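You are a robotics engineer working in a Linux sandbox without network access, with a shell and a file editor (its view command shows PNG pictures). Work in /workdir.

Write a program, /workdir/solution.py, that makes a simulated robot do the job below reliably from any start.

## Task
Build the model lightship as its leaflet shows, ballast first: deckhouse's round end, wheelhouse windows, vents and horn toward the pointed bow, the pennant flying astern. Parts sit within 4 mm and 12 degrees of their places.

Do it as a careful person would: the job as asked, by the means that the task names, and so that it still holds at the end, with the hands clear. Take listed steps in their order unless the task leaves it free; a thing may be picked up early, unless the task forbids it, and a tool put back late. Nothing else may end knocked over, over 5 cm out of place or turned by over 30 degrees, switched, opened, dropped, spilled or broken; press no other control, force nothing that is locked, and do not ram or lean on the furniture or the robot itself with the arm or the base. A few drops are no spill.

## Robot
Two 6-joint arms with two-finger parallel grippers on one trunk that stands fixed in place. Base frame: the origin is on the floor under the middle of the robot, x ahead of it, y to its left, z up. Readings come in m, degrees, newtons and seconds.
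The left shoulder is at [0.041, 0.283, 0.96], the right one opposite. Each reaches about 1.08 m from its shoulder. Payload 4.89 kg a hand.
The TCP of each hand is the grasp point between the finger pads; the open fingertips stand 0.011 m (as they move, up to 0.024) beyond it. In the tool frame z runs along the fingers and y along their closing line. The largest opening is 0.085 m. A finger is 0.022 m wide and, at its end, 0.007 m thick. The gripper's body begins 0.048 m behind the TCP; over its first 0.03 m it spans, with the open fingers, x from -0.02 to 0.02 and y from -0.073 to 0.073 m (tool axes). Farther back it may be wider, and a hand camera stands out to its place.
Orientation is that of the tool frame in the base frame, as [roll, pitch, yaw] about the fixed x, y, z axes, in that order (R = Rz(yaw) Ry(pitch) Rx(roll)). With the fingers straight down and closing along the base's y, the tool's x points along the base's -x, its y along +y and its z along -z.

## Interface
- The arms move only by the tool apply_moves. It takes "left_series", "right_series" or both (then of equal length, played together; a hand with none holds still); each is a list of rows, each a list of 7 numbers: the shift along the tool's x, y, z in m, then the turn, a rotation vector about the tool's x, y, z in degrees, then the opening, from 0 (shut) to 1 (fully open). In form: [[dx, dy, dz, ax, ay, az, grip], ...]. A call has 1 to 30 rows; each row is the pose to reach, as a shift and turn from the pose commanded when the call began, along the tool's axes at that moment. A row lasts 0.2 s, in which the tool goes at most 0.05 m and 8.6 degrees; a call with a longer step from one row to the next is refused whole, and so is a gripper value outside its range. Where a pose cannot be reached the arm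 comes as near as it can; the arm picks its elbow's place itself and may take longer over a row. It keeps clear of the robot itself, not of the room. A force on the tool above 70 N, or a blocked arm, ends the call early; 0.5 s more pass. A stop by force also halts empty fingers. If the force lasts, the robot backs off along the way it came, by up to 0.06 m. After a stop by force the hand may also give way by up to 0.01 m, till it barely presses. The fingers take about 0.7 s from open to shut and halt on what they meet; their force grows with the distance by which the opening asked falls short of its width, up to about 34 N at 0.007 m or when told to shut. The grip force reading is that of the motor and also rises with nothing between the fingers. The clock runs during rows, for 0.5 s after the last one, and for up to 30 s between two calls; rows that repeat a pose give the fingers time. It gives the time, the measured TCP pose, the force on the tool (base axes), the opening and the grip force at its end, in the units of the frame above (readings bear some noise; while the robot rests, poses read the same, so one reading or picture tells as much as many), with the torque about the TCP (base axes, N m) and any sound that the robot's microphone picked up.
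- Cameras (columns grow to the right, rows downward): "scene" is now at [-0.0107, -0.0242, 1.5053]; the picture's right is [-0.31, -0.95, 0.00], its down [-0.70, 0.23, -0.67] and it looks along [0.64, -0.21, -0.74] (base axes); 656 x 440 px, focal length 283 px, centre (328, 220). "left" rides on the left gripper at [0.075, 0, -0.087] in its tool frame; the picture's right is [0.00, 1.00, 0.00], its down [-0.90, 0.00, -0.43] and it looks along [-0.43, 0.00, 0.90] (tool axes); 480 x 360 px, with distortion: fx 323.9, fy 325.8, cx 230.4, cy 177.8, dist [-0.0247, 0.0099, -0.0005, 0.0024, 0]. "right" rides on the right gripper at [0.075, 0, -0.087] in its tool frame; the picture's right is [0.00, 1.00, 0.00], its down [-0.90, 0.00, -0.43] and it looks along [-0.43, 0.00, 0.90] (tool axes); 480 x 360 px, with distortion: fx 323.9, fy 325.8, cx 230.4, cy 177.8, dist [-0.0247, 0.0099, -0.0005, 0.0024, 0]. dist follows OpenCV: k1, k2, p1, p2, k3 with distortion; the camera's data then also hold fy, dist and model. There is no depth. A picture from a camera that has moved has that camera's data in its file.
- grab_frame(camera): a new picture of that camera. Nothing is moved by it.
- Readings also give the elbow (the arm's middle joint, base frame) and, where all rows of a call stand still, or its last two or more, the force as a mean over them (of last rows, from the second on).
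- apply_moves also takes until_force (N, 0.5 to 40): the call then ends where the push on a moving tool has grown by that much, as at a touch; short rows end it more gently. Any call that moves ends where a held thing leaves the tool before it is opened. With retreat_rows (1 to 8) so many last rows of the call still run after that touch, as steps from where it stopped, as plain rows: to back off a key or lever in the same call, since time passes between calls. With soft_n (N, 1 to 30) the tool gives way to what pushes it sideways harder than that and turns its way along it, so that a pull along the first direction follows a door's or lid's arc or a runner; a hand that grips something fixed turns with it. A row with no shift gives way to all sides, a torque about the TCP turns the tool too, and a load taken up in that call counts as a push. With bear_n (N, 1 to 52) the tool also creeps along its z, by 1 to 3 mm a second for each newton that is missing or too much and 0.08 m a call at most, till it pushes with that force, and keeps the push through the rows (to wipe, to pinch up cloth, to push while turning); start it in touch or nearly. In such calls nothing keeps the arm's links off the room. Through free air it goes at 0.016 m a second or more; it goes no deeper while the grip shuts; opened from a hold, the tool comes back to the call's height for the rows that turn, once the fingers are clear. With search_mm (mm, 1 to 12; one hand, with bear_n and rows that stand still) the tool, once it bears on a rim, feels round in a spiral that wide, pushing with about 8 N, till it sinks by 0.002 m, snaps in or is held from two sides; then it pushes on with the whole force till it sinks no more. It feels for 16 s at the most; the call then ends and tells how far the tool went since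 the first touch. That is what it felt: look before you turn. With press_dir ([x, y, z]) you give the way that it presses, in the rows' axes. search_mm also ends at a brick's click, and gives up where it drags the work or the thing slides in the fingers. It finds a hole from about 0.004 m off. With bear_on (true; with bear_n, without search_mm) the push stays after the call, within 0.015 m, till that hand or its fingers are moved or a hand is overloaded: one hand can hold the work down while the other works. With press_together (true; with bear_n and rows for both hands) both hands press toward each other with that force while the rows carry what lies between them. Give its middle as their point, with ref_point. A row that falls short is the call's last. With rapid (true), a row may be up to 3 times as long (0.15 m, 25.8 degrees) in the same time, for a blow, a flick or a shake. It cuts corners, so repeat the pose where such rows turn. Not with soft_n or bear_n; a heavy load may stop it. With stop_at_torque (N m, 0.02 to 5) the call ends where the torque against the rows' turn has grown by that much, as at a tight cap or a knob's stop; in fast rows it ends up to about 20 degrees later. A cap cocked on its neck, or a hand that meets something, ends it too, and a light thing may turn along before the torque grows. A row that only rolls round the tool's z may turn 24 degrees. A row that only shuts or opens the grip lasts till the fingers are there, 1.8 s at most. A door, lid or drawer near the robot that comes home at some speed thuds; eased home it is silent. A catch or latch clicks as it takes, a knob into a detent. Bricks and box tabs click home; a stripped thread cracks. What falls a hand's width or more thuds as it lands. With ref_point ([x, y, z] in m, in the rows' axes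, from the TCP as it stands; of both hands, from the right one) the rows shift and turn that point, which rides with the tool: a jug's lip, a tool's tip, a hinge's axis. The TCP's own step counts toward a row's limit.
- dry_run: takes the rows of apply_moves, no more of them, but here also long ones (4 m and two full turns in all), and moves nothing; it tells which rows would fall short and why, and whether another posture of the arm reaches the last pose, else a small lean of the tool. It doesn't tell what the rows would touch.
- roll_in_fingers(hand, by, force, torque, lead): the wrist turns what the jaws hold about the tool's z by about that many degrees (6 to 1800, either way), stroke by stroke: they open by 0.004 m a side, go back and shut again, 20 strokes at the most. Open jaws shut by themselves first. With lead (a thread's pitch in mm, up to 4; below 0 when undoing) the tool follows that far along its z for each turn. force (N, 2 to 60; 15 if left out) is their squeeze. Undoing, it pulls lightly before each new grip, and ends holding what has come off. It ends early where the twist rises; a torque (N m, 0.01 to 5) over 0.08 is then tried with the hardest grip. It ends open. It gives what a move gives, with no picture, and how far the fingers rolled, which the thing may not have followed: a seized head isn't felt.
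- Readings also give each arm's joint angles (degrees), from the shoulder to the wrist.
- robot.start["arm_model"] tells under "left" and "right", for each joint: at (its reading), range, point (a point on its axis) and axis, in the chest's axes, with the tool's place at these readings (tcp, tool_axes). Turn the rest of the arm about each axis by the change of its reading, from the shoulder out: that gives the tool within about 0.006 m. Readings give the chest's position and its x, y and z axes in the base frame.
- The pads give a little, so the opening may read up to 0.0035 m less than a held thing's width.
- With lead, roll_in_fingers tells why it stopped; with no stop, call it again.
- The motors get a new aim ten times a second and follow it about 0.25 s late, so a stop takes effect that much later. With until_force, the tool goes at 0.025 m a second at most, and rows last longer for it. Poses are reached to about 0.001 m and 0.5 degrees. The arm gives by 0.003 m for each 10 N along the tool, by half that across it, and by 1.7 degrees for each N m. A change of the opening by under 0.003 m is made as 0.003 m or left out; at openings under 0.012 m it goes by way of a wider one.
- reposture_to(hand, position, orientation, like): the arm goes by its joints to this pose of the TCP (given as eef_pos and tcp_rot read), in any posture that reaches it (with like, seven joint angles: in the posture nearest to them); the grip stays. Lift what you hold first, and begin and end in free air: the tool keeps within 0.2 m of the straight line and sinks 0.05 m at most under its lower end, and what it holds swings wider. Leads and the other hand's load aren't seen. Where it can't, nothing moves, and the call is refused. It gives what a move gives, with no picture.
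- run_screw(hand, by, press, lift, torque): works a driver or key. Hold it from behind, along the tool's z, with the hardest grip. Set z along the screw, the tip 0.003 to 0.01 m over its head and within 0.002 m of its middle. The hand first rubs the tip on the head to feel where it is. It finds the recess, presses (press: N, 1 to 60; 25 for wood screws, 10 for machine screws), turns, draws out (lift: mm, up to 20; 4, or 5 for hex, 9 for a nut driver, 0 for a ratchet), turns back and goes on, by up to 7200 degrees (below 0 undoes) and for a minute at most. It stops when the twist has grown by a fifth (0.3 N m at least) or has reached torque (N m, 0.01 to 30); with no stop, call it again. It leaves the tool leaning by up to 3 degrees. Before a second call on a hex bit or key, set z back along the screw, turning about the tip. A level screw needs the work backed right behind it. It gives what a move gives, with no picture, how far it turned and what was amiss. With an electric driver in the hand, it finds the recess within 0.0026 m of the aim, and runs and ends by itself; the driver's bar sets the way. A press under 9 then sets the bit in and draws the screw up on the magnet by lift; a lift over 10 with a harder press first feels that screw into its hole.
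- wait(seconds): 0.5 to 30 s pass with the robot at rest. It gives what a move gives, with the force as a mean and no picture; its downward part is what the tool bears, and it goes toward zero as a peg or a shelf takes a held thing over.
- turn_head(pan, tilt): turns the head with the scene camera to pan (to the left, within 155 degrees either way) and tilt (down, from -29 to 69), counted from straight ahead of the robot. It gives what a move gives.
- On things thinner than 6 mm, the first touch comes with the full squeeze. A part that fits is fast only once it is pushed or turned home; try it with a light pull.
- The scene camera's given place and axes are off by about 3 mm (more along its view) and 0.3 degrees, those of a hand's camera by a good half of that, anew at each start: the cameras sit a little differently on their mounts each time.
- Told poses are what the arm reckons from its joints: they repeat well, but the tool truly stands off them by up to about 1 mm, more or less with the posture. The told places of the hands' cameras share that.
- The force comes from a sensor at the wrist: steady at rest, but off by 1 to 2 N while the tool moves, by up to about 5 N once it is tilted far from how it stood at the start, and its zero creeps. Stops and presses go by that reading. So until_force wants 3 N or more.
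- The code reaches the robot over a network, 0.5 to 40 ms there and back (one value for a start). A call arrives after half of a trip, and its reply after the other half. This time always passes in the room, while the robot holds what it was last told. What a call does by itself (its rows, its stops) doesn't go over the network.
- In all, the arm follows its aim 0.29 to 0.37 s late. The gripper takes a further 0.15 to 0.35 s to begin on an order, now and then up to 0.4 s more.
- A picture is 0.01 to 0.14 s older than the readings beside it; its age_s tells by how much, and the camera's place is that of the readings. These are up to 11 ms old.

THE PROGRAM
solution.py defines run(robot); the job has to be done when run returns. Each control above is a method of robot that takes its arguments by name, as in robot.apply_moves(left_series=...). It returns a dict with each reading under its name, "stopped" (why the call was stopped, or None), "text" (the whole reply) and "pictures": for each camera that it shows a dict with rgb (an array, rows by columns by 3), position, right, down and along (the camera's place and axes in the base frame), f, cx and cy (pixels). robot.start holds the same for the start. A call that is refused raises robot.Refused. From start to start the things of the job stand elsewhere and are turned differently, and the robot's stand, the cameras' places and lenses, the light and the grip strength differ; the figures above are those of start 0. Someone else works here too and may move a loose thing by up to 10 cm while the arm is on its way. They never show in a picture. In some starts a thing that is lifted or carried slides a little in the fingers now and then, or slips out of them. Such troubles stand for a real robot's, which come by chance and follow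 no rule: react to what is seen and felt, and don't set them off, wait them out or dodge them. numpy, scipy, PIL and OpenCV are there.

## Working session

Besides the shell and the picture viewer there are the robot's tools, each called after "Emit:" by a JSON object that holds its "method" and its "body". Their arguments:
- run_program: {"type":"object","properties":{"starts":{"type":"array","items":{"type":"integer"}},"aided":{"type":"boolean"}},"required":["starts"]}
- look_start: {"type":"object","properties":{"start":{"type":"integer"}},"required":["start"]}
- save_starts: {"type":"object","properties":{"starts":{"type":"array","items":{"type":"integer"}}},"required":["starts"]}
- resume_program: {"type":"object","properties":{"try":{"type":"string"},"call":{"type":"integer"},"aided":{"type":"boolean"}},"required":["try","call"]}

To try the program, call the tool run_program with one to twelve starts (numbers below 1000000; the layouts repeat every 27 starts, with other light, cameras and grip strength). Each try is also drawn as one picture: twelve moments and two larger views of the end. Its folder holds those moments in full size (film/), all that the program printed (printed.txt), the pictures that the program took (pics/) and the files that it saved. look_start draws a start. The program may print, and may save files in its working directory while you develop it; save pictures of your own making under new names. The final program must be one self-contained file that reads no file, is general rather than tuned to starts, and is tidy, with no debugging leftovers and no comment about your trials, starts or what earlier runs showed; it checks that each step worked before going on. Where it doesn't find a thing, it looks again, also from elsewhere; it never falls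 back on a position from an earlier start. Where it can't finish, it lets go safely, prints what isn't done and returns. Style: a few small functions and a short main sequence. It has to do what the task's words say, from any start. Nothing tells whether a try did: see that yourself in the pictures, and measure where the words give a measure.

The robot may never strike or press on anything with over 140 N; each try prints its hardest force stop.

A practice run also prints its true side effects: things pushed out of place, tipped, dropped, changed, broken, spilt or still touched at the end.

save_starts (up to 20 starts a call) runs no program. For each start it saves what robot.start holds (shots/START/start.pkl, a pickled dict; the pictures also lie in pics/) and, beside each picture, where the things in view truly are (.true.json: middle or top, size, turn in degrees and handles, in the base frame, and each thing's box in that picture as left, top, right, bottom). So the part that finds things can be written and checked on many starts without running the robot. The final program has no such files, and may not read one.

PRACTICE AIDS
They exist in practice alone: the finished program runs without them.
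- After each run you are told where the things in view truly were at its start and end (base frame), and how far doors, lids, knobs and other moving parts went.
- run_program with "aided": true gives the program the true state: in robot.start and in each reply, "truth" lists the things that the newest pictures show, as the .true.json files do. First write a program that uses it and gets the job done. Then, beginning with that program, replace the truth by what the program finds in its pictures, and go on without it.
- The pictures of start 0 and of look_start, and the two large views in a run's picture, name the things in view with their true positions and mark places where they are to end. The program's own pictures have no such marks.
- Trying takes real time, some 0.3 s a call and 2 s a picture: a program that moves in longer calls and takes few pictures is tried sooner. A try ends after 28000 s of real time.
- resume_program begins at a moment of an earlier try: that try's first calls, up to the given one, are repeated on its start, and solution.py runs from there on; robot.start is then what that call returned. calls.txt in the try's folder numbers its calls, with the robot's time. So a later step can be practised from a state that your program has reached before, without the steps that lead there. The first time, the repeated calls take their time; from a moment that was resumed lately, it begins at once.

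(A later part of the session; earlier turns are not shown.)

```bash
cd /workdir && cat src/j_arm.py src/i_plan.py
```

```text
# ---------------------------------------------------------------- moving an arm

class Mishap(Exception):
    """A step didn't go as it should."""


def pad(material, faces, side):
    corner = [(6.13 + 4.8 * np.cos(a), 6.77 + 4.8 * np.sin(a)) for a in np.radians([0, 30, 60, 90])]
    return material, np.array([(sign * x, side * y, z) for x, z in corner + [(10.93, -25.75)]
                               for sign in (1, -1) for y in faces])


OPEN_PADS = Shape([pad(material, faces, side) for side in (1, -1)
                   for material, faces in (('black', (42.54, 44.06)), ('other', (44.06, 49.13)))])


def camera_correction(picture, tool):
    """How a hand's camera sits off its told place, from where the open fingers show in its picture."""
    view = View(picture)
    fits = [fit(OPEN_PADS, tool @ shift(x * MM, 0, z * MM), [view], (4, 4, 4, 0.2, 0.2, 0.2), spreads=(2, 1, 0.4))
            for x, z in product((-1.5, 1.5), (-2, 2))]
    return inverse(view.pose) @ tool @ inverse(max(fits, key=lambda result: result[1])[0]) @ view.pose


def paced(curve, speed=1.0):
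    """Poses along a curve (a function of 0 to 1), a row apart, easing in and out."""
    shares = np.linspace(0, 1, 25)
    poses = np.array([curve(share) for share in shares])
    steps = inverse(poses[:-1]) @ poses[1:]
    effort = np.cumsum([0, *np.maximum(length(steps[:, :3, 3]) / 0.044, length(rotation_vector(steps)) / 0.13)]) / speed
    count = np.arange(1, int(effort[-1] + 3.6))
    rates = np.minimum(1, 0.4 * np.minimum(count, count[::-1]))
    return [curve(share) for share in np.interp(np.cumsum(rates) / rates.sum() * effort[-1], effort, shares)]


def straight(a, b, speed=1.0):
    return paced(lambda share: between(a, b, share), speed) if np.abs(a - b).max() > 1e-6 else []


class Arm:
    """One arm with its camera. load is the shape that it holds and its pose in the tool's frame."""

    def __init__(self, robot, side):
        self.robot, self.side, self.sign = robot, side, 1 if side == 'left' else -1
        self.opening, self.load, self.mat_colour = MAX_OPENING, None, np.array([105.0, 105.0, 85.0])
        self.read(robot.start)
        picture = robot.start['pictures'][side]
        self.correction = camera_correction(picture, self.pose)
        self.mount = inverse(self.pose) @ camera_pose(picture) @ self.correction
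        self.parking = shift(0.35, 0.55 * self.sign, 1.1) @ DOWN

    def read(self, reply):
        self.pose = shift(*reply[f'{self.side}_eef_pos']) @ turn('xyz', reply[f'{self.side}_tcp_rot'])
        self.width, self.stopped = reply[f'{self.side}_grip_width'], reply.get('stopped')

    def settle(self):
        self.read(self.robot.wait(seconds=0.5))

    def view(self):
        self.settle()
        picture = self.robot.grab_frame(camera=self.side)['pictures'][self.side]
        return View(picture, self.correction, [(finger_shape(round(self.width, 3)), self.pose)])

    def sight(self, view, bench):
        sight = Sight(view, bench.fixtures(), self.mat_colour)
        self.mat_colour = sight.mat_colour
        return sight

    def follow(self, poses, **options):
        """Goes through the poses, a row each, until something stops it."""
        for first in range(0, len(poses), 20):
            steps = inverse(self.pose) @ np.array(poses[first:first + 20])
            rows = np.column_stack([steps[:, :3, 3], np.degrees(rotation_vector(steps)),
                                    np.full(len(steps), self.opening / MAX_OPENING)])
            self.read(self.robot.apply_moves(**{f'{self.side}_series': rows.tolist()}, **options))
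            if self.stopped:
                return

    def go(self, poses, **options):
        """Goes through the poses, where nothing should stop it."""
        self.follow(poses, **options)
        if poses and (self.stopped or length(self.pose[:3, 3] - poses[-1][:3, 3]) > 8 * MM):
            raise Mishap(f'the {self.side} arm stopped short: {self.stopped}')

    def slide(self, pose, speed=0.6, **options):
        self.go(straight(self.pose, pose, speed), **options)

    def grip(self, opening):
        self.opening = min(opening, MAX_OPENING)
        self.follow([self.pose])

    def reaches(self, pose):
        return in_range(solve_joints(self.sign, pose))

    def outline(self, pose):
        """Points on the hand and on its load."""
        points = [hand_corners(round(max(self.width, self.opening), 3))]
        return moved(pose, np.vstack(points + ([moved(self.load[1], self.load[0].skin)] if self.load else [])))

    def gap(self, pose, obstacles, most=0.02):
        most = obstacles.hand_gap(pose, round(max(self.width, self.opening), 3), 0.0, most)
        most = obstacles.gap(self.outline(pose), most) if self.load else most
        return obstacles.arm_gap(self.sign, solve_joints(self.sign, pose), most)

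    def raised(self, pose, height):
        """The pose with all of the hand above a height, drawn in as far as the reach demands."""
        pose = shift(z=max(0, height - self.outline(pose)[:, 2].min())) @ pose
        inward = unit((SHOULDER * (1, self.sign, 1) - pose[:3, 3]) * (1, 1, 0))
        drawn = (shift(*(inward * step)) @ pose for step in np.arange(0, 0.3, 0.02))
        return next(filter(self.reaches, drawn), pose)

    def route(self, goal, obstacles, height):
        """A way to the goal that crosses above a height, and how much more room it would need."""
        ends = [self.raised(pose, height) for pose in (self.pose, goal)]
        first, last = (solve_joints(self.sign, pose) for pose in ends)
        over = paced(lambda share: arm_chain(self.sign, first + share * (last - first))[0])
        lack = max(0.015 - min(self.gap(pose, obstacles) for pose in over),
                   height - 0.03 - min(self.outline(pose)[:, 2].min() for pose in over))
        for low, high in zip((self.pose, goal), ends):
            gaps = [self.gap(between(low, high, share), obstacles) for share in np.linspace(0, 1, 8)]
            lack = max(lack, min(gaps[0], 0.008) - MM - min(gaps))
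        return straight(self.pose, ends[0]) + over + straight(ends[1], goal), lack

    def travel(self, goal, obstacles):
        """Goes to the goal over everything on the table."""
        routes = []
        for height in MAT_HEIGHT + np.array([0.09, 0.13, 0.17, 0.21, 0.25, 0.32]):
            routes.append(self.route(goal, obstacles, height))
            if routes[-1][1] <= 0:
                break
        self.go(min(routes, key=lambda route: route[1])[0])

    def viewpoints(self, target, distance, things, obstacles, size=0.012):
        """Tool poses from which the camera sees the target, each with a cost; the cheapest first."""
        around, joints, found = target + size * grid((-1, 0, 1), (-1, 0, 1), [0]), solve_joints(self.sign, self.pose), []
        for heading_, elevation in product(range(0, 360, 30), (85, 72, 60, 48)):
            for further in (0, 0.04, 0.08):
                camera = shift(*target) @ turn('xz', (-90 - elevation, heading_)) @ turn('z', 180) @ shift(z=-distance - further)
                tool = camera @ inverse(self.mount)
                if self.reaches(tool) and self.outline(tool)[:, 2].min() > MAT_HEIGHT + 0.09 and self.gap(tool, obstacles) > 0.018:
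                    eye = camera[:3, 3]
                    hidden = np.mean(cast(eye, unit(around - eye), things)[0] < length(around - eye))
                    way = np.abs(solve_joints(self.sign, tool) - joints).max()
                    found.append((6 * hidden + way / 100 + 10 * further + abs(elevation - 68) / 60, tool))
                    break
        return sorted(found, key=lambda viewpoint: viewpoint[0])


# ---------------------------------------------------------------- choosing a grasp

@dataclass
class Grasp:
    """The tool's pose in a part's frame, and the part's width between the fingers."""
    pose: np.ndarray
    width: float
    cost: float


@dataclass
class Plan:
    """One arm's way to take a part from source to goal."""
    sign: int
    grasp: Grasp
    source: np.ndarray
    goal: np.ndarray
    cost: float


@cache
def grasps(kind):
    """The ways to hold a part without touching it but with the pads."""
    found = []
    for rank, (centre, axis, width) in enumerate(kind.grips):
        spins = range(0, 180, 15) if axis == 'r' and kind.symmetry else [90 * (axis == 'x')]
        for spin, lean, flip in product(spins, range(0, 360, 15), (0, 180)):
            way = shift(*np.array(centre) * MM) @ turn('xz', (90 * (axis == 'z'), spin)) @ turn('zy', (flip, lean))
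            for (depth, shallow), aside in product(((13, 0), (8, 0.6), (4, 2.5), (2, 5)), (0, -4, 4, -7, 7)):
                pose = way @ shift(aside * MM, 0, depth * MM - fingertip(width * MM))
                if gap_to_boxes(moved(inverse(pose), kind.shape.skin), hand_boxes((width + 2) * MM, PLAY), MM) > 0:
                    found.append(Grasp(pose, width * MM, 0.8 * rank + shallow + 0.04 * aside ** 2))
    return found


def look_alikes(kind, pose):
    """The poses in which the part looks as it does in this one."""
    return np.array([pose @ turn('z', a) for a in range(0, 360, 360 // kind.symmetry if kind.symmetry else 15)])


def awkwardness(tools):
    """A cost for tool poses: of leaning, of rolling the fingers, and of having the camera underneath."""
    lean, roll = angle(tools[..., :3, 2], -UP), np.abs(tools[..., 2, 1])
    cost = (lean / 35) ** 2 + 6 * roll ** 2 + 1.5 * np.maximum(-tools[..., 2, 0], 0)
    return np.where((lean < 80) & (roll < 0.8), cost, np.inf)


def levelled(tool, width):
    """The tool with its fingers level, if they nearly are; shutting then sets the part straight."""
    slope = np.cross(UP, tool[:3, 1]) * tool[2, 1] * (abs(tool[2, 1]) < 0.2)
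    return nudged(tool, np.append(np.zeros(3), slope), moved(tool, (fingertip(width) - 4 * MM) * UP))


def tool_way(kind, tool):
    """The tool at a part, raised with it, and backed off from it."""
    return [tool, shift(z=kind.depth * MM + HOVER) @ tool, tool @ shift(z=-BACK_OFF)]


class Station:
    """A pose where a part is to be taken or left, and what each grasp costs there."""

    def __init__(self, kind, pose, obstacles):
        self.kind, self.poses, self.obstacles, self.known = kind, look_alikes(kind, pose), obstacles, {}
        self.tools = self.poses @ np.array([grasp.pose for grasp in grasps(kind)])[:, None]
        self.awkward = awkwardness(self.tools)

    def cost(self, sign, index):
        """The cost of that grasp for that arm, and the look-alike pose that suits it best."""
        if (sign, index) not in self.known:
            best, pose = np.inf, None
            for k in self.awkward[index].argsort():
                if self.awkward[index, k] < min(best, self.awkward[index].min() + 5):
                    cost = self.awkward[index, k] + self.trouble(sign, self.tools[index, k], grasps(self.kind)[index].width)
                    best, pose = (cost, self.poses[k]) if cost < best else (best, pose)
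            self.known[sign, index] = best, pose
        return self.known[sign, index]

    def trouble(self, sign, tool, width):
        """A cost for working at this tool pose: of stretching, of twisting and of little room."""
        way = tool_way(self.kind, levelled(tool, width))
        joints = np.array([solve_joints(sign, pose) for pose in way])
        margin, gap = np.minimum(joints - JOINT_RANGE[0], JOINT_RANGE[1] - joints).min(), 5 * MM
        if margin < 2:
            return np.inf
        for pose in [*way, *(between(way[0], end, 0.5) for end in way[1:])]:
            gap = self.obstacles.hand_gap(pose, width, PLAY, gap)
            if gap < 1.2 * MM:
                return np.inf
        if self.obstacles.arm_gap(sign, joints[0], 0.02) < 0.01:
            return np.inf
        return 3 / margin + (joints[0, 5] / 200) ** 2 + 0.25 * (5 - gap / MM) ** 2


def plan_move(source, goal, limit):
    """The best plan from one station to another that costs less than the limit, or None."""
    options, best = grasps(source.kind), None
    least = np.array([grasp.cost for grasp in options]) + source.awkward.min(1) + goal.awkward.min(1)
    for index, sign in product(least.argsort(), (1, -1)):
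        if least[index] > limit - 0.3:
            break
        cost, start = source.cost(sign, index)
        if cost + options[index].cost + goal.awkward[index].min() < limit:
            more, end = goal.cost(sign, index)
            if cost + more + options[index].cost < limit:
                limit = cost + more + options[index].cost
                best = Plan(sign, options[index], start, end, limit)
    return best


def free_spots(bench, obstacles):
    """Roomy places on the mat, near both arms."""
    points = moved(bench.board, grid(np.arange(-380, 381, 10), np.arange(-175, 100, 10), [15]) * MM)
    room = np.min([shape.distance(moved(into, points)) for shape, into in obstacles.things[2:]], 0)
    reach = np.max([length((points - SHOULDER * (1, sign, 1))[:, :2]) for sign in (1, -1)], 0)
    merit = np.minimum(room, 0.06) - 0.3 * np.maximum(reach - 0.83, 0) - (room < 0.03)
    for _ in range(3):
        spot = points[merit.argmax()]
        merit[length(points - spot) < 0.1] = -np.inf
        yield spot - 15 * MM * UP


def stops(bench, part, obstacles):
    """Where a part can be left to take it anew: in a free socket of the racks, or on the mat."""
    kind, others = part.kind, Obstacles(bench.placed(part) + bench.fixtures()[3:])
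    rests = [] if kind in (HORN, MAST) else [np.eye(4)]
    if part.pose[2, 2] < -0.3:
        rests += [rest for rest in kind.rests[1:] if rest[2, 2] > -0.3]
    elif part.pose[2, 2] < 0.9:
        rests.append(tipped(part.pose[2, :3]))
    on_mat = [standing(kind.shape, turn('z', yaw) @ rest, spot)
              for spot in free_spots(bench, obstacles) for rest in rests for yaw in range(0, 360, 45)]
    return [pose for pose in bench.rack_seats(kind) + on_mat if others.gap(moved(pose, kind.shape.skin), 0.01) > 4 * MM]


def plan_step(bench, part):
    """The next move for a part, and whether that seats it. It may take a stop on the way."""
    obstacles = Obstacles(bench.things(part))
    source, goal = (Station(part.kind, pose, obstacles) for pose in (part.pose, bench.goal(part)))
    direct = best = plan_move(source, goal, 14)
    limit, halts = direct.cost - 2 if direct else 20, []
    for pose in stops(bench, part, obstacles) if limit > 6 else []:
        halts.append(Station(part.kind, pose, obstacles))
        first = plan_move(source, halts[-1], limit)
        second = first and plan_move(goal, halts[-1], limit)
        if second:
            best, limit = first, max(first.cost, second.cost) - 1
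    for halt in sorted(halts, key=lambda halt: -round(halt.poses[0, 2, 2], 1)):
        best = best or plan_move(source, halt, 22)
    return best, best is direct
```

```bash
cd /workdir && cat src/a_geometry.py src/b_shapes.py src/c_models.py
```

```text
"""Builds the model lightship from its kit, in the order of the leaflet.

Every part is described by a few convex solids. These models are fitted to the hand
cameras' pictures (colours to find a part, edges to measure it) and also serve to
choose grasps and paths that keep the hand clear of everything else.
"""
from contextlib import suppress
from copy import copy
from dataclasses import dataclass
from functools import cache, cached_property
from itertools import islice, product

import cv2
import numpy as np
from scipy.spatial import ConvexHull
from scipy.spatial.transform import Rotation

MM = 0.001
UP = np.array([0.0, 0.0, 1.0])


# ---------------------------------------------------------------- poses (4 x 4 matrices)

def shift(x=0.0, y=0.0, z=0.0):
    pose = np.eye(4)
    pose[:3, 3] = x, y, z
    return pose


def turn(axes, degrees):
    """Rotation about fixed axes, in the order given."""
    pose = np.eye(4)
    pose[:3, :3] = Rotation.from_euler(axes, degrees, degrees=True).as_matrix()
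    return pose


def tipped(up):
    """The least turn that points the given direction up."""
    around = heading(up)
    return turn('zyz', (-around, -angle(up, UP), around))


def nudged(pose, step, pivot):
    """The pose shifted by step[:3] and turned by the rotation vector step[3:] about a pivot."""
    change = np.eye(4)
    change[:3, :3] = Rotation.from_rotvec(step[3:]).as_matrix()
    change[:3, 3] = pivot + step[:3] - change[:3, :3] @ pivot
    return change @ pose


def between(a, b, share):
    """The pose at a share of the straight way from a to b."""
    return nudged(a, share * np.append(b[:3, 3] - a[:3, 3], rotation_vector(b @ inverse(a))), a[:3, 3])


def inverse(pose):
    return np.linalg.inv(pose)


def moved(pose, points):
    return points @ pose[:3, :3].T + pose[:3, 3]


def rotation_vector(pose):
    return Rotation.from_matrix(pose[..., :3, :3]).as_rotvec()


def length(vectors):
    return np.linalg.norm(vectors, axis=-1)


def unit(vectors):
    return vectors / np.maximum(length(vectors), 1e-12)[..., None]


def angle(a, b):
    return np.degrees(np.arccos(np.clip(np.sum(unit(a) * unit(b), -1), -1, 1)))


def heading(vector):
    return np.degrees(np.arctan2(vector[1], vector[0]))


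def grid(*axes):
    return np.stack(np.meshgrid(*axes), -1).reshape(-1, len(axes))


# ---------------------------------------------------------------- shapes (given in mm)

# Colours relative to the mat's, as logarithms of green, red/green and blue/green:
# their means, their spreads and the correlations between them.
PALETTE = {
    'mat': ((-0.01, 0.00, 0.00), (0.17, 0.020, 0.021), (-0.42, 0.41, -0.34)),
    'shade': ((-0.45, 0.025, -0.04), (0.15, 0.025, 0.033), (-0.20, 0.10, -0.60)),
    'wood': ((0.09, 0.23, -0.25), (0.17, 0.038, 0.037), (-0.43, 0.26, -0.60)),
    'white': ((0.34, 0.01, 0.10), (0.19, 0.025, 0.026), (-0.18, 0.52, -0.37)),
    'black': ((-0.81, 0.01, 0.09), (0.35, 0.043, 0.101), (-0.13, 0.19, -0.67)),
    'grey': ((-0.39, -0.02, 0.15), (0.20, 0.024, 0.040), (0.00, 0.61, -0.12)),
    'brass': ((-0.20, 0.24, -0.56), (0.34, 0.082, 0.188), (-0.53, 0.52, -0.86)),
    'yellow': ((0.11, 0.27, -0.67), (0.19, 0.029, 0.112), (-0.44, -0.04, -0.61)),
    'orange': ((-0.19, 0.59, -0.37), (0.24, 0.096, 0.140), (-0.46, 0.42, -0.91)),
    'red': ((-0.51, 0.71, 0.01), (0.39, 0.292, 0.047), (-0.89, 0.77, -0.75)),
    'brown': ((-0.56, 0.25, -0.06), (0.25, 0.069, 0.086), (-0.66, 0.68, -0.79)),
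    'blue': ((-0.24, -0.19, 0.49), (0.17, 0.151, 0.155), (0.34, -0.46, -0.89)),
    'green': ((-0.21, -0.22, 0.02), (0.14, 0.048, 0.034), (0.54, 0.66, 0.72)),
    'pane': ((-0.76, -0.03, 0.14), (0.36, 0.118, 0.103), (0.13, -0.27, -0.77)),
    'hole': ((-1.06, 0.11, -0.15), (0.41, 0.147, 0.162), (-0.58, 0.57, -0.78)),
    'lens': ((0.05, 0.13, -0.41), (0.29, 0.022, 0.085), (-0.22, -0.12, -0.51)),
    'peg': ((-0.16, 0.26, -0.26), (0.33, 0.050, 0.083), (-0.33, 0.30, -0.84)),
    'cloth': ((-0.19, -0.35, 0.48), (0.12, 0.025, 0.021), (-0.10, 0.27, -0.49)),
    'floor': ((-0.43, 0.36, -0.27), (0.18, 0.036, 0.065), (-0.48, -0.03, -0.18)),
}
MATERIALS = (*PALETTE, 'table', 'other')


def box(material, x, y, z):
    """A solid is its material and its corner points. A single number is a half width."""
    spans = [(-s, s) if np.isscalar(s) else s for s in (x, y, z)]
    return material, np.array(list(product(*spans)), float)


def prism(material, outline, *levels):
    """The outline repeated at (scale, z) levels."""
    return material, np.array([(s * x, s * y, z) for s, z in levels for x, y in outline], float)


def lathe(material, *levels, sides=20):
    """A round solid about z, from (radius, z) levels."""
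    around = (np.arange(sides) + 0.5) * 2 * np.pi / sides
    return prism(material, 1.006 * np.column_stack([np.cos(around), np.sin(around)]), *levels)


def put(solid, x=0.0, y=0.0, z=0.0, turned=np.eye(4)):
    return solid[0], moved(shift(x, y, z) @ turned, solid[1])


def peg(x, y, depth, material='peg'):
    outline = list(product((-x, x), (-y, y)))
    return prism(material, outline, (1, 0), (1, 1.5 - depth), (1 - 1 / min(x, y), -depth))


def socket(x, z, long, wide=None, y=0.0):
    """The dark mouth of a square socket, or of a round one if no width is given."""
    if wide is None:
        return put(lathe('hole', (long / 2, -0.5), (long / 2, 0.05)), x, y, z)
    return put(box('hole', long / 2, wide / 2, (-0.5, 0.05)), x, y, z)


class Shape:
    """A union of convex solids, with points along its edges (in m)."""

    def __init__(self, solids, spacing=1.5):
        hulls = [ConvexHull(points * MM) for _, points in solids]
        planes = [h.equations[np.unique(h.equations.round(5), axis=0, return_index=True)[1]] for h in hulls]
        self.planes = np.vstack(planes).astype(np.float32)
        self.first_plane = np.cumsum([0] + [len(p) for p in planes[:-1]])
        self.materials = np.array([MATERIALS.index(name) for name, _ in solids])
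        self.corners = np.vstack([h.points[h.vertices] for h in hulls])
        self.low, self.high = self.corners.min(0), self.corners.max(0)
        self.middle, self.radius = (self.low + self.high) / 2, length(self.high - self.low) / 2
        self.centre_of_mass = np.average([h.min_bound + h.max_bound for h in hulls], 0, [h.volume for h in hulls]) / 2
        samples = [sample for h in hulls for sample in edge_samples(h, spacing * MM)]
        self.edge, self.tangent, self.sides, self.weight = map(np.array, zip(*samples))
        points = np.vstack([self.corners, self.edge])
        self.skin = points[np.unique(np.floor(points / (2 * spacing * MM)), axis=0, return_index=True)[1]]

    @cached_property
    def areas(self):
        """How much of each material shows from an average direction."""
        steps, step = np.linspace(-self.radius, self.radius, 30, retstep=True)
        shown = np.array([self.cast(self.middle + axes[2], unit(grid(steps, steps, [-1]) @ axes))[1]
                          for axes in Rotation.random(20, 0).as_matrix()])
        return np.bincount(shown[shown >= 0]) * step ** 2 / len(shown)

    def distance(self, points):
        """A lower bound on each point's distance from the shape; negative inside it."""
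        heights = points.astype(np.float32) @ self.planes[:, :3].T + self.planes[:, 3]
        return np.maximum.reduceat(heights, self.first_plane, 1).min(1)

    def cast(self, origin, rays):
        """Distance and material of what each ray meets first (inf and -1 for nothing)."""
        slope = rays.astype(np.float32) @ self.planes[:, :3].T + np.float32(1e-12)
        reach = -(self.planes[:, :3] @ origin.astype(np.float32) + self.planes[:, 3]) / slope
        enter = np.maximum.reduceat(np.where(slope < 0, reach, -np.inf), self.first_plane, 1)
        leave = np.minimum.reduceat(np.where(slope > 0, reach, np.inf), self.first_plane, 1)
        enter[(enter > leave) | (enter < 0)] = np.inf
        distance = enter.min(1)
        return distance, np.where(distance < np.inf, self.materials[enter.argmin(1)], -1)

    def outline(self, eye):
        """The edges that show from the eye: points, tangents and weights."""
        facing = np.einsum('ijk,ik->ij', self.sides, eye - self.edge) > 0
        sharp = np.sum(self.sides[:, 0] * self.sides[:, 1], 1) < 0.75
        chosen = (facing[:, 0] != facing[:, 1]) | (facing[:, 0] & sharp)
        points, tangents, weights = self.edge[chosen], self.tangent[chosen], self.weight[chosen]
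        rays, distance = unit(points - eye), length(points - eye)
        aside = np.cross(rays, tangents)
        (near_a, a), (near_b, b) = (self.cast(eye, unit(points + s * unit(aside) - eye))
                                    for s in (0.3 * MM, -0.3 * MM))
        near, far = np.minimum(near_a, near_b) - distance, np.maximum(near_a, near_b) - distance
        shows = (far > -MM) & (-6 * MM < near) & (near < 2.5 * MM)
        crease = facing[chosen].all(1) | (far > 3 * MM)
        weights = weights * length(aside) * shows * np.where(a != b, 1, 0.25 * crease)
        keep = weights > 0
        return points[keep], tangents[keep], weights[keep]


def edge_samples(hull, spacing):
    for facet, corner in np.ndindex(hull.neighbors.shape):
        normals = hull.equations[[facet, hull.neighbors[facet, corner]], :3]
        if facet < hull.neighbors[facet, corner] and normals[0] @ normals[1] < 0.9999:
            start, end = hull.points[np.delete(hull.simplices[facet], corner)]
            size = length(end - start) / spacing
            for share in (np.arange(np.ceil(size)) + 0.5) / np.ceil(size):
                yield start + share * (end - start), unit(end - start), normals, size / np.ceil(size)


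def cast(eye, rays, things):
    """Distance and material of what the rays meet first among things, given as (shape, pose)."""
    distance, material = np.full(len(rays), np.inf), np.full(len(rays), -1)
    for shape, pose in things:
        origin, local = (eye - pose[:3, 3]) @ pose[:3, :3], rays @ pose[:3, :3] + 1e-12
        low, high = (shape.low - origin) / local, (shape.high - origin) / local
        near = np.flatnonzero(np.minimum(low, high).max(1) < np.maximum(low, high).min(1))
        if len(near):
            met, what = shape.cast(origin, local[near])
            first = met < distance[near]
            distance[near[first]], material[near[first]] = met[first], what[first]
    return distance, material


# ---------------------------------------------------------------- the kit
# A part's origin is the middle of the face that it sits on; +x points to the bow.
# The board, with the hull and the leaflet on it, has its origin on the mat under the hull.

FORWARD, ACROSS = turn('y', 90), turn('x', 90)
MAT_THICKNESS, RACK_TOP, RACK_LINE, DECK = 6, 20, -120, 80


def mirrored(points):
    return [(x, side * y) for x, y in points for side in (1, -1)]


def lifeboat_ring(long, wide, z):
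    return [(long * x, side * wide * (1 - abs(x) ** 2.37), z) for x in np.linspace(-1, 1, 9) for side in (1, -1)]


@dataclass(eq=False)
class Kind:
    """A sort of part.

    grips: where it can be held, as (centre, closing axis, width); axis 'r' is any across z.
    symmetry: how many turns about z look alike (0 for a round part).
    depth: how far it goes into its seat.
    """
    name: str
    solids: list
    grips: list
    symmetry: int
    depth: float

    @cached_property
    def shape(self):
        return Shape(self.solids)

    @cached_property
    def rests(self):
        """The turns in which it can lie on a level top, upright first."""
        hull, turns = ConvexHull(self.shape.corners), [np.eye(4)]
        heights = -hull.equations @ np.append(self.shape.centre_of_mass, 1)
        for up, height in sorted(zip(-hull.equations[:, :3], heights), key=lambda rest: rest[1]):
            if (hull.equations @ np.append(self.shape.centre_of_mass - height * up, 1)).max() < 0.3 * MM:
                up = np.array([np.hypot(*up[:2]), 0, up[2]]) if self.symmetry == 0 else up
                twins = [up, up * (-1, -1, 1)][:self.symmetry or 1]
                if min(angle(twin, known[2, :3]) for twin in twins for known in turns) > 22:
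                    turns.append(tipped(up))
        return turns


BALLAST = Kind('ballast', [
    ('grey', np.array([(x, y, z) for inset, z in ((1.5, 0), (0, 1.5), (0, 30.5), (1.5, 32))
                       for x, y in mirrored([(inset - 30, 13 - inset), (30 - inset, 13 - inset)])]))],
    [((0, 0, 31), 'y', 26), ((0, 0, 31), 'x', 60), ((0, 0, 16), 'y', 26), ((0, 0, 16), 'x', 60), ((0, 0, 16), 'z', 32)],
    2, 20)

HOUSE_OUTLINE = mirrored([(-85, 25), (68, 25), (79, 19), (85, 7.7)])
DECKHOUSE = Kind('deckhouse', [
    prism('white', HOUSE_OUTLINE, (1, 0), (1, 28.1)), prism('green', HOUSE_OUTLINE, (1, 28.1), (1, 30)),
    socket(62, 30, 14.3, 14.3), socket(29, 30, 8.3, 8.3), socket(4, 30, 12), socket(-22, 30, 8.3, 8.3),
    socket(-59, 30, 16.3, 8.3), box('brown', (-15.5, -4.5), 25.1, (2, 24)), box('hole', 30.2, 13.2, (-0.05, 0.5)),
    *(put(lathe('pane', (3, -25.1), (3, 25.1), sides=8), x, 0, 19, ACROSS) for x in (-70, -50, -30, 10, 30, 50))],
    [((x, 0, 20), 'y', 50) for x in (0, -25, 25, -50, 50)], 1, 12)

VENT = Kind('cowl vent', [
    peg(4, 4, 11.5), lathe('white', (6.8, 0), (6.8, 1), (6.3, 2)), lathe('white', (6.3, 1), (6.3, 28.3)),
    put(lathe('white', (8.9, 7.1), (8.2, 0.5), (6.3, -4.9), (2.5, -7.4)), 0, 0, 28.3, FORWARD),
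    put(lathe('red', (7.6, 6), (7.6, 7.2)), 0, 0, 28.3, FORWARD)],
    [((0, 0, 28.3), 'x', 14.6), ((4, 0, 28.3), 'y', 17.8), ((0, 0, 10), 'r', 13.2), ((2, 0, 12.8), 'z', 48.7)], 1, 11.5)

LIFEBOAT = Kind('lifeboat', [
    peg(8, 4, 12), box('brown', 12.8, 6.8, (0, 3.9)),
    ('white', np.array(lifeboat_ring(24.4, 10.4, 15) + lifeboat_ring(21.8, 8.3, 6) + [(19.5, 0, 3.4), (-19.5, 0, 3.4)])),
    ('orange', np.array(lifeboat_ring(24.4, 10.4, 15) + [(20.3, 0, 19.6), (-20.3, 0, 19.6)]))],
    [((0, 0, 14), 'y', 20.8), ((0, 0, 14), 'x', 48.8), ((0, 0, 3.8), 'z', 31.6)], 2, 12)

FUNNEL = Kind('funnel', [
    lathe('peg', (5.9, 0), (5.9, -10.3), (4.9, -11.8)), lathe('yellow', (11.3, 0), (11.3, 1.4), (10.4, 3.4)),
    lathe('yellow', (10.4, 1), (10.4, 45.7)), lathe('black', (10.4, 45.7), (11.2, 60))],
    [((0, 0, 55), 'r', 22.5), ((0, 0, 28), 'r', 21)], 0, 12)

WHEELHOUSE = Kind('wheelhouse', [
    peg(7, 7, 12.4), box('white', 15.8, 17.7, (0, 24.8)), box('brown', 18, 20, (24.8, 35.2)),
    socket(0, 35.2, 8.3, 8.3), box('brown', (-15.9, 0), 5.6, (0.4, 21.8)),
    *(box('pane', (0, 15.9), (y - 4, y + 4), (12, 21.3)) for y in (-10.5, 0, 10.5)),
    *(box('pane', (x - 4, x + 4), 17.8, (12, 21.3)) for x in (8, -2))],
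    [((0, 0, 30), 'y', 40), ((0, 0, 30), 'x', 36), ((0, 0, 12), 'y', 35.6), ((0, 0, 12), 'x', 31.8),
     ((0, 0, 11.4), 'z', 47.6)], 1, 12)

HORN = Kind('fog horn', [
    peg(4, 4, 8.9, 'brass'), box('brass', 5.7, 5.7, (0, 11.6)),
    *(put(solid, 0, 0, 16.2, FORWARD) for solid in (
        lathe('brass', (4.2, -8.1), (4.2, 6.2)), lathe('brass', (4.2, 6.2), (5, 13)),
        lathe('brass', (5, 13), (8.8, 20.1)), lathe('black', (8.2, 19.6), (8.2, 20.2))))],
    [((0, 0, 8), 'y', 11.8), ((6, 0, 16.2), 'x', 28.3), ((0, 0, 6), 'z', 29.8)], 1, 9)

PENNANT = Kind('pennant', [
    peg(4, 4, 11.7), box('white', 5.9, 5.9, (0, 15.7)), lathe('peg', (2, 15.7), (2, 62.4), sides=10),
    lathe('brass', (1, 60.6), (2.4, 62), (2.4, 64), (1, 65.4), sides=10),
    ('blue', np.array([(x, y, z) for x, z in ((-2, 41.8), (-2, 59.9), (-34, 49.6)) for y in (-0.6, 0.6)]))],
    [((0, 0, 11), 'y', 11.8), ((0, 0, 11), 'x', 11.8)], 1, 12)

WINDLASS = Kind('windlass', [
    peg(6, 6, 12), box('black', 10.7, 12.7, (0, 3.5)),
    box('black', 7.7, (9, 11.7), (3.5, 24.3)), box('black', 7.7, (-11.7, -9), (3.5, 24.3)),
    *(put(solid, 0, 0, 16.7, ACROSS) for solid in (
        lathe('brass', (5.8, -9), (5.8, 9)), lathe('green', (8.4, 4.9), (8.4, 7.1)),
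        lathe('green', (8.4, -7.1), (8.4, -4.9))))],
    [((0, 0, 17), 'y', 23.8), ((0, 0, 16.7), 'x', 16.9), ((0, 0, 2), 'x', 21.6), ((0, 0, 6.5), 'z', 37.1)], 2, 12)

SKYLIGHT = Kind('skylight', [
    peg(6, 6, 12), box('brown', 15.8, 13.8, (0, 12)),
    ('brown', np.array([(x, y, z) for x in (-16.7, 16.7) for y, z in ((-14.6, 12), (14.6, 12), (0, 19.6))])),
    *(('pane', np.array([(a * x, b * y, 19.6 - 0.52 * y + t) for x, y, t in product((2.5, 13.5), (3.2, 12.2), (-0.5, 0.3))]))
      for a, b in product((1, -1), (1, -1)))],
    [((0, 0, 12), 'y', 29.6), ((0, 0, 13), 'x', 33.6), ((0, 0, 3.8), 'z', 31.6)], 2, 12)

MAST = Kind('mast', [
    lathe('peg', (5, 0), (5, -15.5), (4, -17)), lathe('brass', (6.6, 0), (6.6, 3.9)),
    lathe('yellow', (5.8, 3.9), (5.5, 100.7)), lathe('brass', (7.9, 100.7), (7.9, 103.8)),
    lathe('peg', (4, 103.8), (4, 114), (3, 115.5))],
    [((0, 0, 102), 'r', 15.8), ((0, 0, 70), 'r', 11.4)], 0, 17)

LANTERN = Kind('lantern', [
    lathe('black', (11.5, 0), (11.5, 13.6)), lathe('lens', (10.7, 13.6), (10.7, 25.4)),
    lathe('black', (12, 25.4), (12, 26.9), (4, 32.8)), lathe('black', (4, 32.8), (2, 37), sides=10)],
    [((0, 0, 24), 'r', 24), ((0, 0, 8), 'r', 23), ((0, 0, 18.5), 'z', 37)], 0, 11.5)

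# The leaflet's steps: (kind, the step that it sits on or None for the hull, x and z of its seat there).
STEPS = [(BALLAST, None, 0, DECK - 20), (DECKHOUSE, None, 0, DECK),
         (VENT, 1, 29, 30), (VENT, 1, -22, 30), (LIFEBOAT, 1, -59, 30),
         (FUNNEL, 1, 4, 30), (WHEELHOUSE, 1, 62, 30), (HORN, 6, 0, 35.2),
         (PENNANT, None, -186, DECK), (WINDLASS, None, 155, DECK), (SKYLIGHT, None, -148, DECK),
         (MAST, None, 108, DECK), (MAST, None, -108, DECK), (LANTERN, 11, 0, 103.8), (LANTERN, 12, 0, 103.8)]

# The racks' sockets: x, length, width (None if round), and the kinds that stand in them.
RACK_SOCKETS = [(-370, 10, None, [MAST]), (380, 10, None, [MAST]), (325, 12, None, [FUNNEL]),
                (268, 14.2, 14.2, [WHEELHOUSE]), (-160, 16.2, 8.2, [LIFEBOAT]),
                *((x, 12.2, 12.2, [SKYLIGHT, WINDLASS]) for x in (-237, 140)),
                *((x, 8.2, 8.2, [VENT, HORN, PENNANT]) for x in (-300, -90, 80, 200))]

STERN = [(-133, 46.5, 82), (-163, 41, 84), (-184, 33, 85), (-199, 23, 86), (-207, 12, 86), (-210, 0, 86)]
BOW = [(130, 42, 83), (155, 33, 86), (183, 19, 89), (210, 0, 91)]
DECK_OUTLINE = mirrored([point[:2] for point in STERN + BOW] + [(-100, 48), (70, 48), (105, 46)])


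def rim(start, end, side):
    return 'white', np.array([(x - inset * np.sign(x), side * (y - inset), z) for x, y, top in (start, end)
                              for inset in (0, 2.5) for z in (DECK, top)])


DECK_SOCKETS = [socket(-186, DECK, 8.2, 8.2), socket(-148, DECK, 12.2, 12.2), socket(-108, DECK, 10),
                socket(0, DECK, 60.3, 26.3), socket(108, DECK, 10), socket(155, DECK, 12.2, 12.2)]
RACKS = [box('wood', span, (RACK_LINE - 14, RACK_LINE + 14), (0, RACK_TOP)) for span in ((-390.5, -70), (60, 400.5))]
RACKS += [socket(x, RACK_TOP, long, wide, RACK_LINE) for x, long, wide, _ in RACK_SOCKETS]
MAT = box('mat', 420, (-200, 320), (-MAT_THICKNESS, 0))
HULL = [prism('wood', DECK_OUTLINE, (0.99, DECK - 1), (0.99, DECK)), box('black', 133, 50, (0, 12)),
        box('black', 110, 25, (12, 40)),
        ('red', np.array([(a * x, b * y, z) for a, b, z in ((1, 1.02, DECK - 1), (0.95, 0.98, 50), (0.85, 0.5, 28))
                          for x, y in DECK_OUTLINE])),
        *(rim(*pair, side) for end in (STERN, BOW) for pair in zip(end, end[1:]) for side in (1, -1))]
LEAFLET = 'other', np.array([(x, y, z) for x in (-211, 211) for y, z in ((122.5, 0), (267, 291), (272, 291), (300, 0))])

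TABLE = box('table', 1000, 1000, (-50, -MAT_THICKNESS))

BOARD_PIECES = [Shape([TABLE], 100), Shape([MAT], 4), Shape(RACKS, 2), Shape(HULL + DECK_SOCKETS, 2), Shape([LEAFLET], 4)]
LANDMARKS = Shape(DECK_SOCKETS + RACKS + [MAT])
WHOLE_BOARD = Shape(HULL + RACKS + [MAT], 6)
```

```bash
cd /workdir && cat src/d_vision.py src/e_search.py
```

```text
# ---------------------------------------------------------------- pictures

class View:
    """A picture, freed of distortion, with its camera and the fingers that stand in it."""

    def __init__(self, picture, correction=np.eye(4), fingers=()):
        self.focal, self.centre = picture['f'], np.array([picture['cx'], picture['cy']])
        self.size = np.array(picture['rgb'].shape[1::-1])
        lens = np.array([[self.focal, 0, picture['cx']], [0, self.focal, picture['cy']], [0, 0, 1]])
        told = lens.copy()
        told[1, 1] = picture.get('fy', self.focal)
        maps = cv2.initUndistortRectifyMap(told, np.array(picture.get('dist', np.zeros(5)), float), None,
                                           lens, self.size.tolist(), cv2.CV_32FC1)
        self.image = sample(cv2.GaussianBlur(picture['rgb'].astype(np.float32), (0, 0), 0.6), np.dstack(maps[:2]))
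        self.pose = camera_pose(picture) @ correction
        self.eye, self.fingers = self.pose[:3, 3], list(fingers)

    def within(self, frame):
        """The same view, told in another frame."""
        view = copy(self)
        view.pose = inverse(frame) @ self.pose
        view.eye, view.fingers = view.pose[:3, 3], [(shape, inverse(frame) @ pose) for shape, pose in self.fingers]
        return view

    def local(self, points):
        return (points - self.eye) @ self.pose[:3, :3]

    def project(self, points):
        local = self.local(points)
        return local[..., :2] / np.maximum(local[..., 2:], 0.01) * self.focal + self.centre

    def rays(self, pixels):
        flat = (pixels - self.centre) / self.focal
        return unit(flat @ self.pose[:3, :2].T + self.pose[:3, 2])

    def shows(self, points, others=()):
        """Which points are in the picture and not behind a finger or another thing."""
        pixels = self.project(points)
        inside = np.all((pixels > 4) & (pixels < self.size - 5), -1)
        met, _ = cast(self.eye, unit(points - self.eye), self.fingers + list(others))
        return inside & (met > length(points - self.eye) - 1.5 * MM)


def camera_pose(picture):
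    pose = shift(*picture['position'])
    pose[:3, :3] = Rotation.from_matrix(np.column_stack([picture[k] for k in ('right', 'down', 'along')])).as_matrix()
    return pose


def sample(image, pixels):
    pixels = pixels.astype(np.float32)
    return cv2.remap(image, pixels[..., 0], pixels[..., 1], cv2.INTER_LINEAR, borderMode=cv2.BORDER_REPLICATE)


# ---------------------------------------------------------------- measuring by edges

class Edges:
    """A model's edges in one view, with the steps in colour that lie across each of them."""

    def __init__(self, view, shape, pose, reach, others):
        points, tangents, weights = shape.outline(moved(inverse(pose), view.eye))
        keep = view.shows(moved(pose, points), others)
        self.view, self.points, self.weights = view, points[keep], weights[keep]
        self.start = view.project(moved(pose, self.points))
        along = unit(view.project(moved(pose, self.points + 0.1 * MM * tangents[keep])) - self.start)
        self.normals = along[:, ::-1] * (1, -1)
        if not keep.any():
            return
        self.pixel = np.median(view.local(moved(pose, self.points))[:, 2]) / view.focal
        half = int(2 * reach / self.pixel) + 6
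        steps = np.arange(-half, half + 1) / 2
        line = self.start[:, None] + steps[:, None] * self.normals[:, None]
        colours = sum(sample(view.image, line + k * along[:, None]) for k in (-1, 0, 1)) / 3
        slope = length(colours[:, 4:] - colours[:, :-4])
        before, here, after = slope[:, :-2], slope[:, 1:-1], slope[:, 2:]
        peak = (here > before) & (here >= after)
        self.offsets = steps[3:-3] + peak * (after - before) / np.maximum(8 * here - 4 * (before + after), 1e-6)
        contrast = here / (colours[:, 3:-3].mean(2) + 40)
        self.strengths = peak * contrast ** 2 / (contrast ** 2 + 0.15 ** 2) * (1 + np.minimum(contrast, 1)) / 2

    def match(self, pose, spread):
        """How far each edge lies from the steps near it (pixels), and how well they back it."""
        at = np.sum((self.view.project(moved(pose, self.points)) - self.start) * self.normals, 1)
        gaps = self.offsets - at[:, None]
        shares = self.strengths * np.exp(-0.5 * (gaps / max(spread / self.pixel, 0.8)) ** 2)
        total = shares.sum(1) + 0.1
        return (shares * gaps).sum(1) / (total - 0.1 + 1e-9), 1 - 0.1 / total

    def rates(self, pose, pivot):
        """How many pixels each edge moves across itself for a shift or turn of the model."""
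        points = moved(pose, self.points)
        local = self.view.local(points)
        depthwise = -np.sum(self.normals * local[:, :2], 1, keepdims=True) / local[:, 2:]
        rate = np.hstack([self.normals, depthwise]) * self.view.focal / local[:, 2:] @ self.view.pose[:3, :3].T
        return np.hstack([rate, np.cross(points - pivot, rate)])


def fit(shape, pose, views, slack, others=(), spreads=(2, 1, 0.5, 0.3), frame=np.eye(4)):
    """Moves a model onto the edges in the views; returns its pose and the share of edges found.

    slack tells how far it may be off the given pose: mm along and degrees about the frame's axes.
    """
    first, axes = pose, np.kron(np.eye(2), frame[:3, :3])
    stiffness = axes @ np.diag((np.array(slack) * np.repeat([MM, np.pi / 180], 3)) ** -2.0) @ axes.T
    for spread in np.array(spreads) * MM:
        seen = [e for e in (Edges(view, shape, pose, 2.5 * spread, others) for view in views) if len(e.points)]
        for _ in range(6):
            pivot = moved(pose, shape.middle)
            drift = np.append(pivot - moved(first, shape.middle), rotation_vector(pose @ inverse(first)))
            normal, pull, found, total = stiffness.copy(), -stiffness @ drift, 0, 1e-9
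            for edges in seen:
                gaps, backing = edges.match(pose, spread)
                rates = edges.rates(pose, pivot)
                weighted = rates.T * edges.weights * backing * min(1, 50 / edges.weights.sum())
                normal, pull = normal + weighted @ rates, pull + weighted @ gaps
                found, total = found + edges.weights @ backing, total + edges.weights.sum()
            pose = nudged(pose, np.linalg.solve(normal, pull), pivot)
    return pose, found / total


# ---------------------------------------------------------------- finding by colour

PLAUSIBLE, SURE = 0.74, 0.89
BACKGROUNDS = {'mat': ['mat', 'shade'], 'wood': ['wood', 'peg'], 'green': ['green'], 'table': ['wood', 'floor', 'cloth']}


def colour_odds(image, mat_colour):
    """The log likelihood of each material in the palette, at every pixel."""
    tone = np.log((image + 6) / (mat_colour + 6)) @ np.array([[0, 1, 0], [1, -1, -1], [0, 0, 1]])
    odds = []
    for mean, spread, (a, b, c) in PALETTE.values():
        whiten = np.linalg.cholesky(np.linalg.inv(np.outer(spread, spread) * [[1, a, b], [a, 1, c], [b, c, 1]]))
        odds.append(np.log(np.diag(whiten).prod()) - 4.5 * np.log1p(np.sum(((tone - mean) @ whiten) ** 2, -1) / 6))
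    return np.array(odds, np.float32)


class Sight:
    """A view at half size, and how much its colours speak for something more than the bare board."""

    def __init__(self, view, board, mat_colour):
        self.view, image = view, view.image[::2, ::2]
        self.rays = view.rays(grid(np.arange(0, view.size[0], 2), np.arange(0, view.size[1], 2)))
        self.bare = [a.reshape(image.shape[:2]) for a in cast(view.eye, self.rays, board + view.fingers)]
        mat = self.bare[1] == MATERIALS.index('mat')
        self.mat_colour = np.median(image[mat], 0) if mat.mean() > 0.1 else mat_colour
        self.colours = colour_odds(image, self.mat_colour)
        self.layers = {}
        self.expect([])

    def expect(self, things):
        """Takes these things as known, so that their pixels speak for nothing else."""
        depth, seen = (a.copy() for a in self.bare)
        for shape, pose in things:
            key = shape, pose.tobytes()
            if key not in self.layers:
                met, what = cast(self.view.eye, self.rays, [(shape, pose)])
                self.layers[key] = np.flatnonzero(what >= 0), met[what >= 0], what[what >= 0]
            at, met, what = self.layers[key]
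            first = met < depth.flat[at]
            depth.flat[at[first]], seen.flat[at[first]] = met[first], what[first]
        background, plain = np.full(seen.shape, -np.inf, np.float32), np.zeros(seen.shape, bool)
        for name, looks in BACKGROUNDS.items():
            here = seen == MATERIALS.index(name)
            odds = self.colours[[MATERIALS.index(look) for look in looks]].max(0)
            background, plain = np.where(grown(here), np.maximum(background, odds), background), plain | here
        background = np.where(grown(~plain), self.colours.max(0), background)
        self.odds = np.pad(self.colours - background, ((0, 0), (1, 1), (1, 1)))
        self.depth = np.pad(depth, 1)

    def cells(self, pixels):
        at = np.clip(np.rint(pixels / 2).astype(int) + 1, 0, np.array(self.depth.shape[::-1]) - 1)
        return at[..., 1], at[..., 0]

    def promise(self, shape, points):
        """The share of the shape's colours that is found around each point, and whether it is in sight."""
        at, spread = self.cells(self.view.project(points)), 0.5 * shape.radius
        shows = self.depth[at] > length(points - self.view.eye)
        pixels = spread * self.view.focal / 2 / max(self.view.eye[2] - points[:, 2].min(), 0.15)
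        best, found = self.odds.max(0), np.zeros(len(points))
        for material in np.flatnonzero(shape.areas):
            marks = np.float32(self.odds[material] > np.maximum(best - 1, 1))
            area = cv2.GaussianBlur(marks, (0, 0), pixels)[at] * 2 * np.pi * spread ** 2
            found += shape.areas[material] * np.tanh(area / shape.areas[material])
        return found / shape.areas.sum(), shows

    def weigh(self, shape, pose, shifts):
        """For each shift of the shape: the evidence for it, the area that shows, and its whole area (mm2)."""
        view, centre = self.view, moved(pose, shape.middle)
        spacing = max(2 * MM, shape.radius / 25)
        steps = np.arange(-shape.radius, shape.radius, spacing) * view.focal / max(view.local(centre)[2], 0.05)
        pixels = view.project(centre) + 1.1 * grid(steps, steps)
        distance, material = cast(view.eye, view.rays(pixels), [(shape, pose)])
        hit, area = material >= 0, (1.1 * spacing / MM) ** 2
        rows, columns = self.cells(pixels[hit] + (view.project(centre + shifts) - view.project(centre))[:, None])
        farther = length(centre + shifts - view.eye) - length(centre - view.eye)
        shows = self.depth[rows, columns] > distance[hit] + farther[:, None] - 4 * MM
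        evidence = (np.clip(self.odds[material[hit], rows, columns], -3, 3) * shows).sum(1)
        return area * np.array([evidence, shows.sum(1), np.full(len(shifts), hit.sum() + 1e-6)])


def grown(mask):
    return cv2.dilate(mask.astype(np.uint8), np.ones((3, 3))) > 0


def weigh(sights, shape, pose, shifts=np.zeros((1, 3))):
    """For each shift: the evidence for the shape in an average view, and that for each mm2 of it."""
    evidence, shown, whole = np.array([s.weigh(shape, pose, shifts) for s in sights]).transpose(1, 0, 2)
    return evidence.sum(0) / ((shown / whole).sum(0) + 0.3), evidence.sum(0) / (shown.sum(0) + 0.1 * whole.mean(0))


@dataclass
class Match:
    """A fitted pose, with how well the colours (-3 to 3) and the edges (0 to 1) agree."""
    pose: np.ndarray
    evidence: float
    colours: float
    edges: float

    @property
    def rank(self):
        return self.evidence * self.edges ** 2

    @property
    def quality(self):
        """A large part is told by its colours, even where its edges are faint."""
        return (self.edges + 0.1 * self.colours + 0.15 * (self.evidence > 3500)) * (self.colours > 0.4)


def best_match(matches):
    return max((m for m in matches if m and m.quality > PLAUSIBLE), key=lambda m: m.rank, default=None)


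def match(shape, pose, sights, others, slack, spreads=(2, 1, 0.5, 0.3)):
    pose, edges = fit(shape, pose, [s.view for s in sights], slack, others, spreads)
    evidence, colours = weigh(sights, shape, pose)
    return Match(pose, evidence[0], colours[0], edges)


def likely_spots(shape, sights, ground):
    """The places on the ground where the shape's colours gather most, best first."""
    gathered, shown = np.array([s.promise(shape, ground + min(0.5 * shape.radius, 20 * MM) * UP) for s in sights]).transpose(1, 0, 2)
    promise = (gathered * shown).sum(0) / (shown.sum(0) + 0.3)
    while promise.max() > 0.05:
        spot = ground[promise.argmax()]
        promise[length(ground - spot) < max(shape.radius, 25 * MM)] = 0
        yield spot


def standing(shape, turned, spot):
    """The pose in which the turned shape stands on the spot."""
    middle, lowest = moved(turned, shape.middle), moved(turned, shape.corners)[:, 2].min()
    return shift(*(spot - (middle[0], middle[1], lowest))) @ turned


def guesses(kind, spot, sights):
    """The poses around a spot that the colours back best."""
    shape, found = kind.shape, []
    steps = np.linspace(-1, 1, 15) * max(20 * MM, 0.45 * shape.radius)
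    shifts = grid(steps, steps, [0])
    for rest in kind.rests:
        span = 360 if rest[2, 2] < 0.99 else 360 / kind.symmetry if kind.symmetry else 1
        for yaw in np.arange(0, span, 10 if shape.radius > 0.05 else 18):
            pose = standing(shape, turn('z', yaw) @ rest, spot)
            evidence, _ = weigh(sights, shape, pose, shifts)
            found.append((evidence.max(), shift(*shifts[evidence.argmax()]) @ pose))
    found.sort(key=lambda guess: -guess[0])
    return [pose for evidence, pose in found[:8] if evidence > max(0, 0.6 * found[0][0])]


def best_sights(sights, shape, centre, least=0.3):
    """The sights that show most of a thing at that place."""
    around = centre + 0.5 * shape.radius * grid((-1, 0, 1), (-1, 0, 1), (0, 1))
    shares = [np.mean(s.depth[s.cells(s.view.project(around))] > length(around - s.view.eye)) for s in sights]
    order = np.argsort([-share / length(centre - s.view.eye) for share, s in zip(shares, sights)])
    return [sights[i] for i in order[:3] if shares[i] > least]
```

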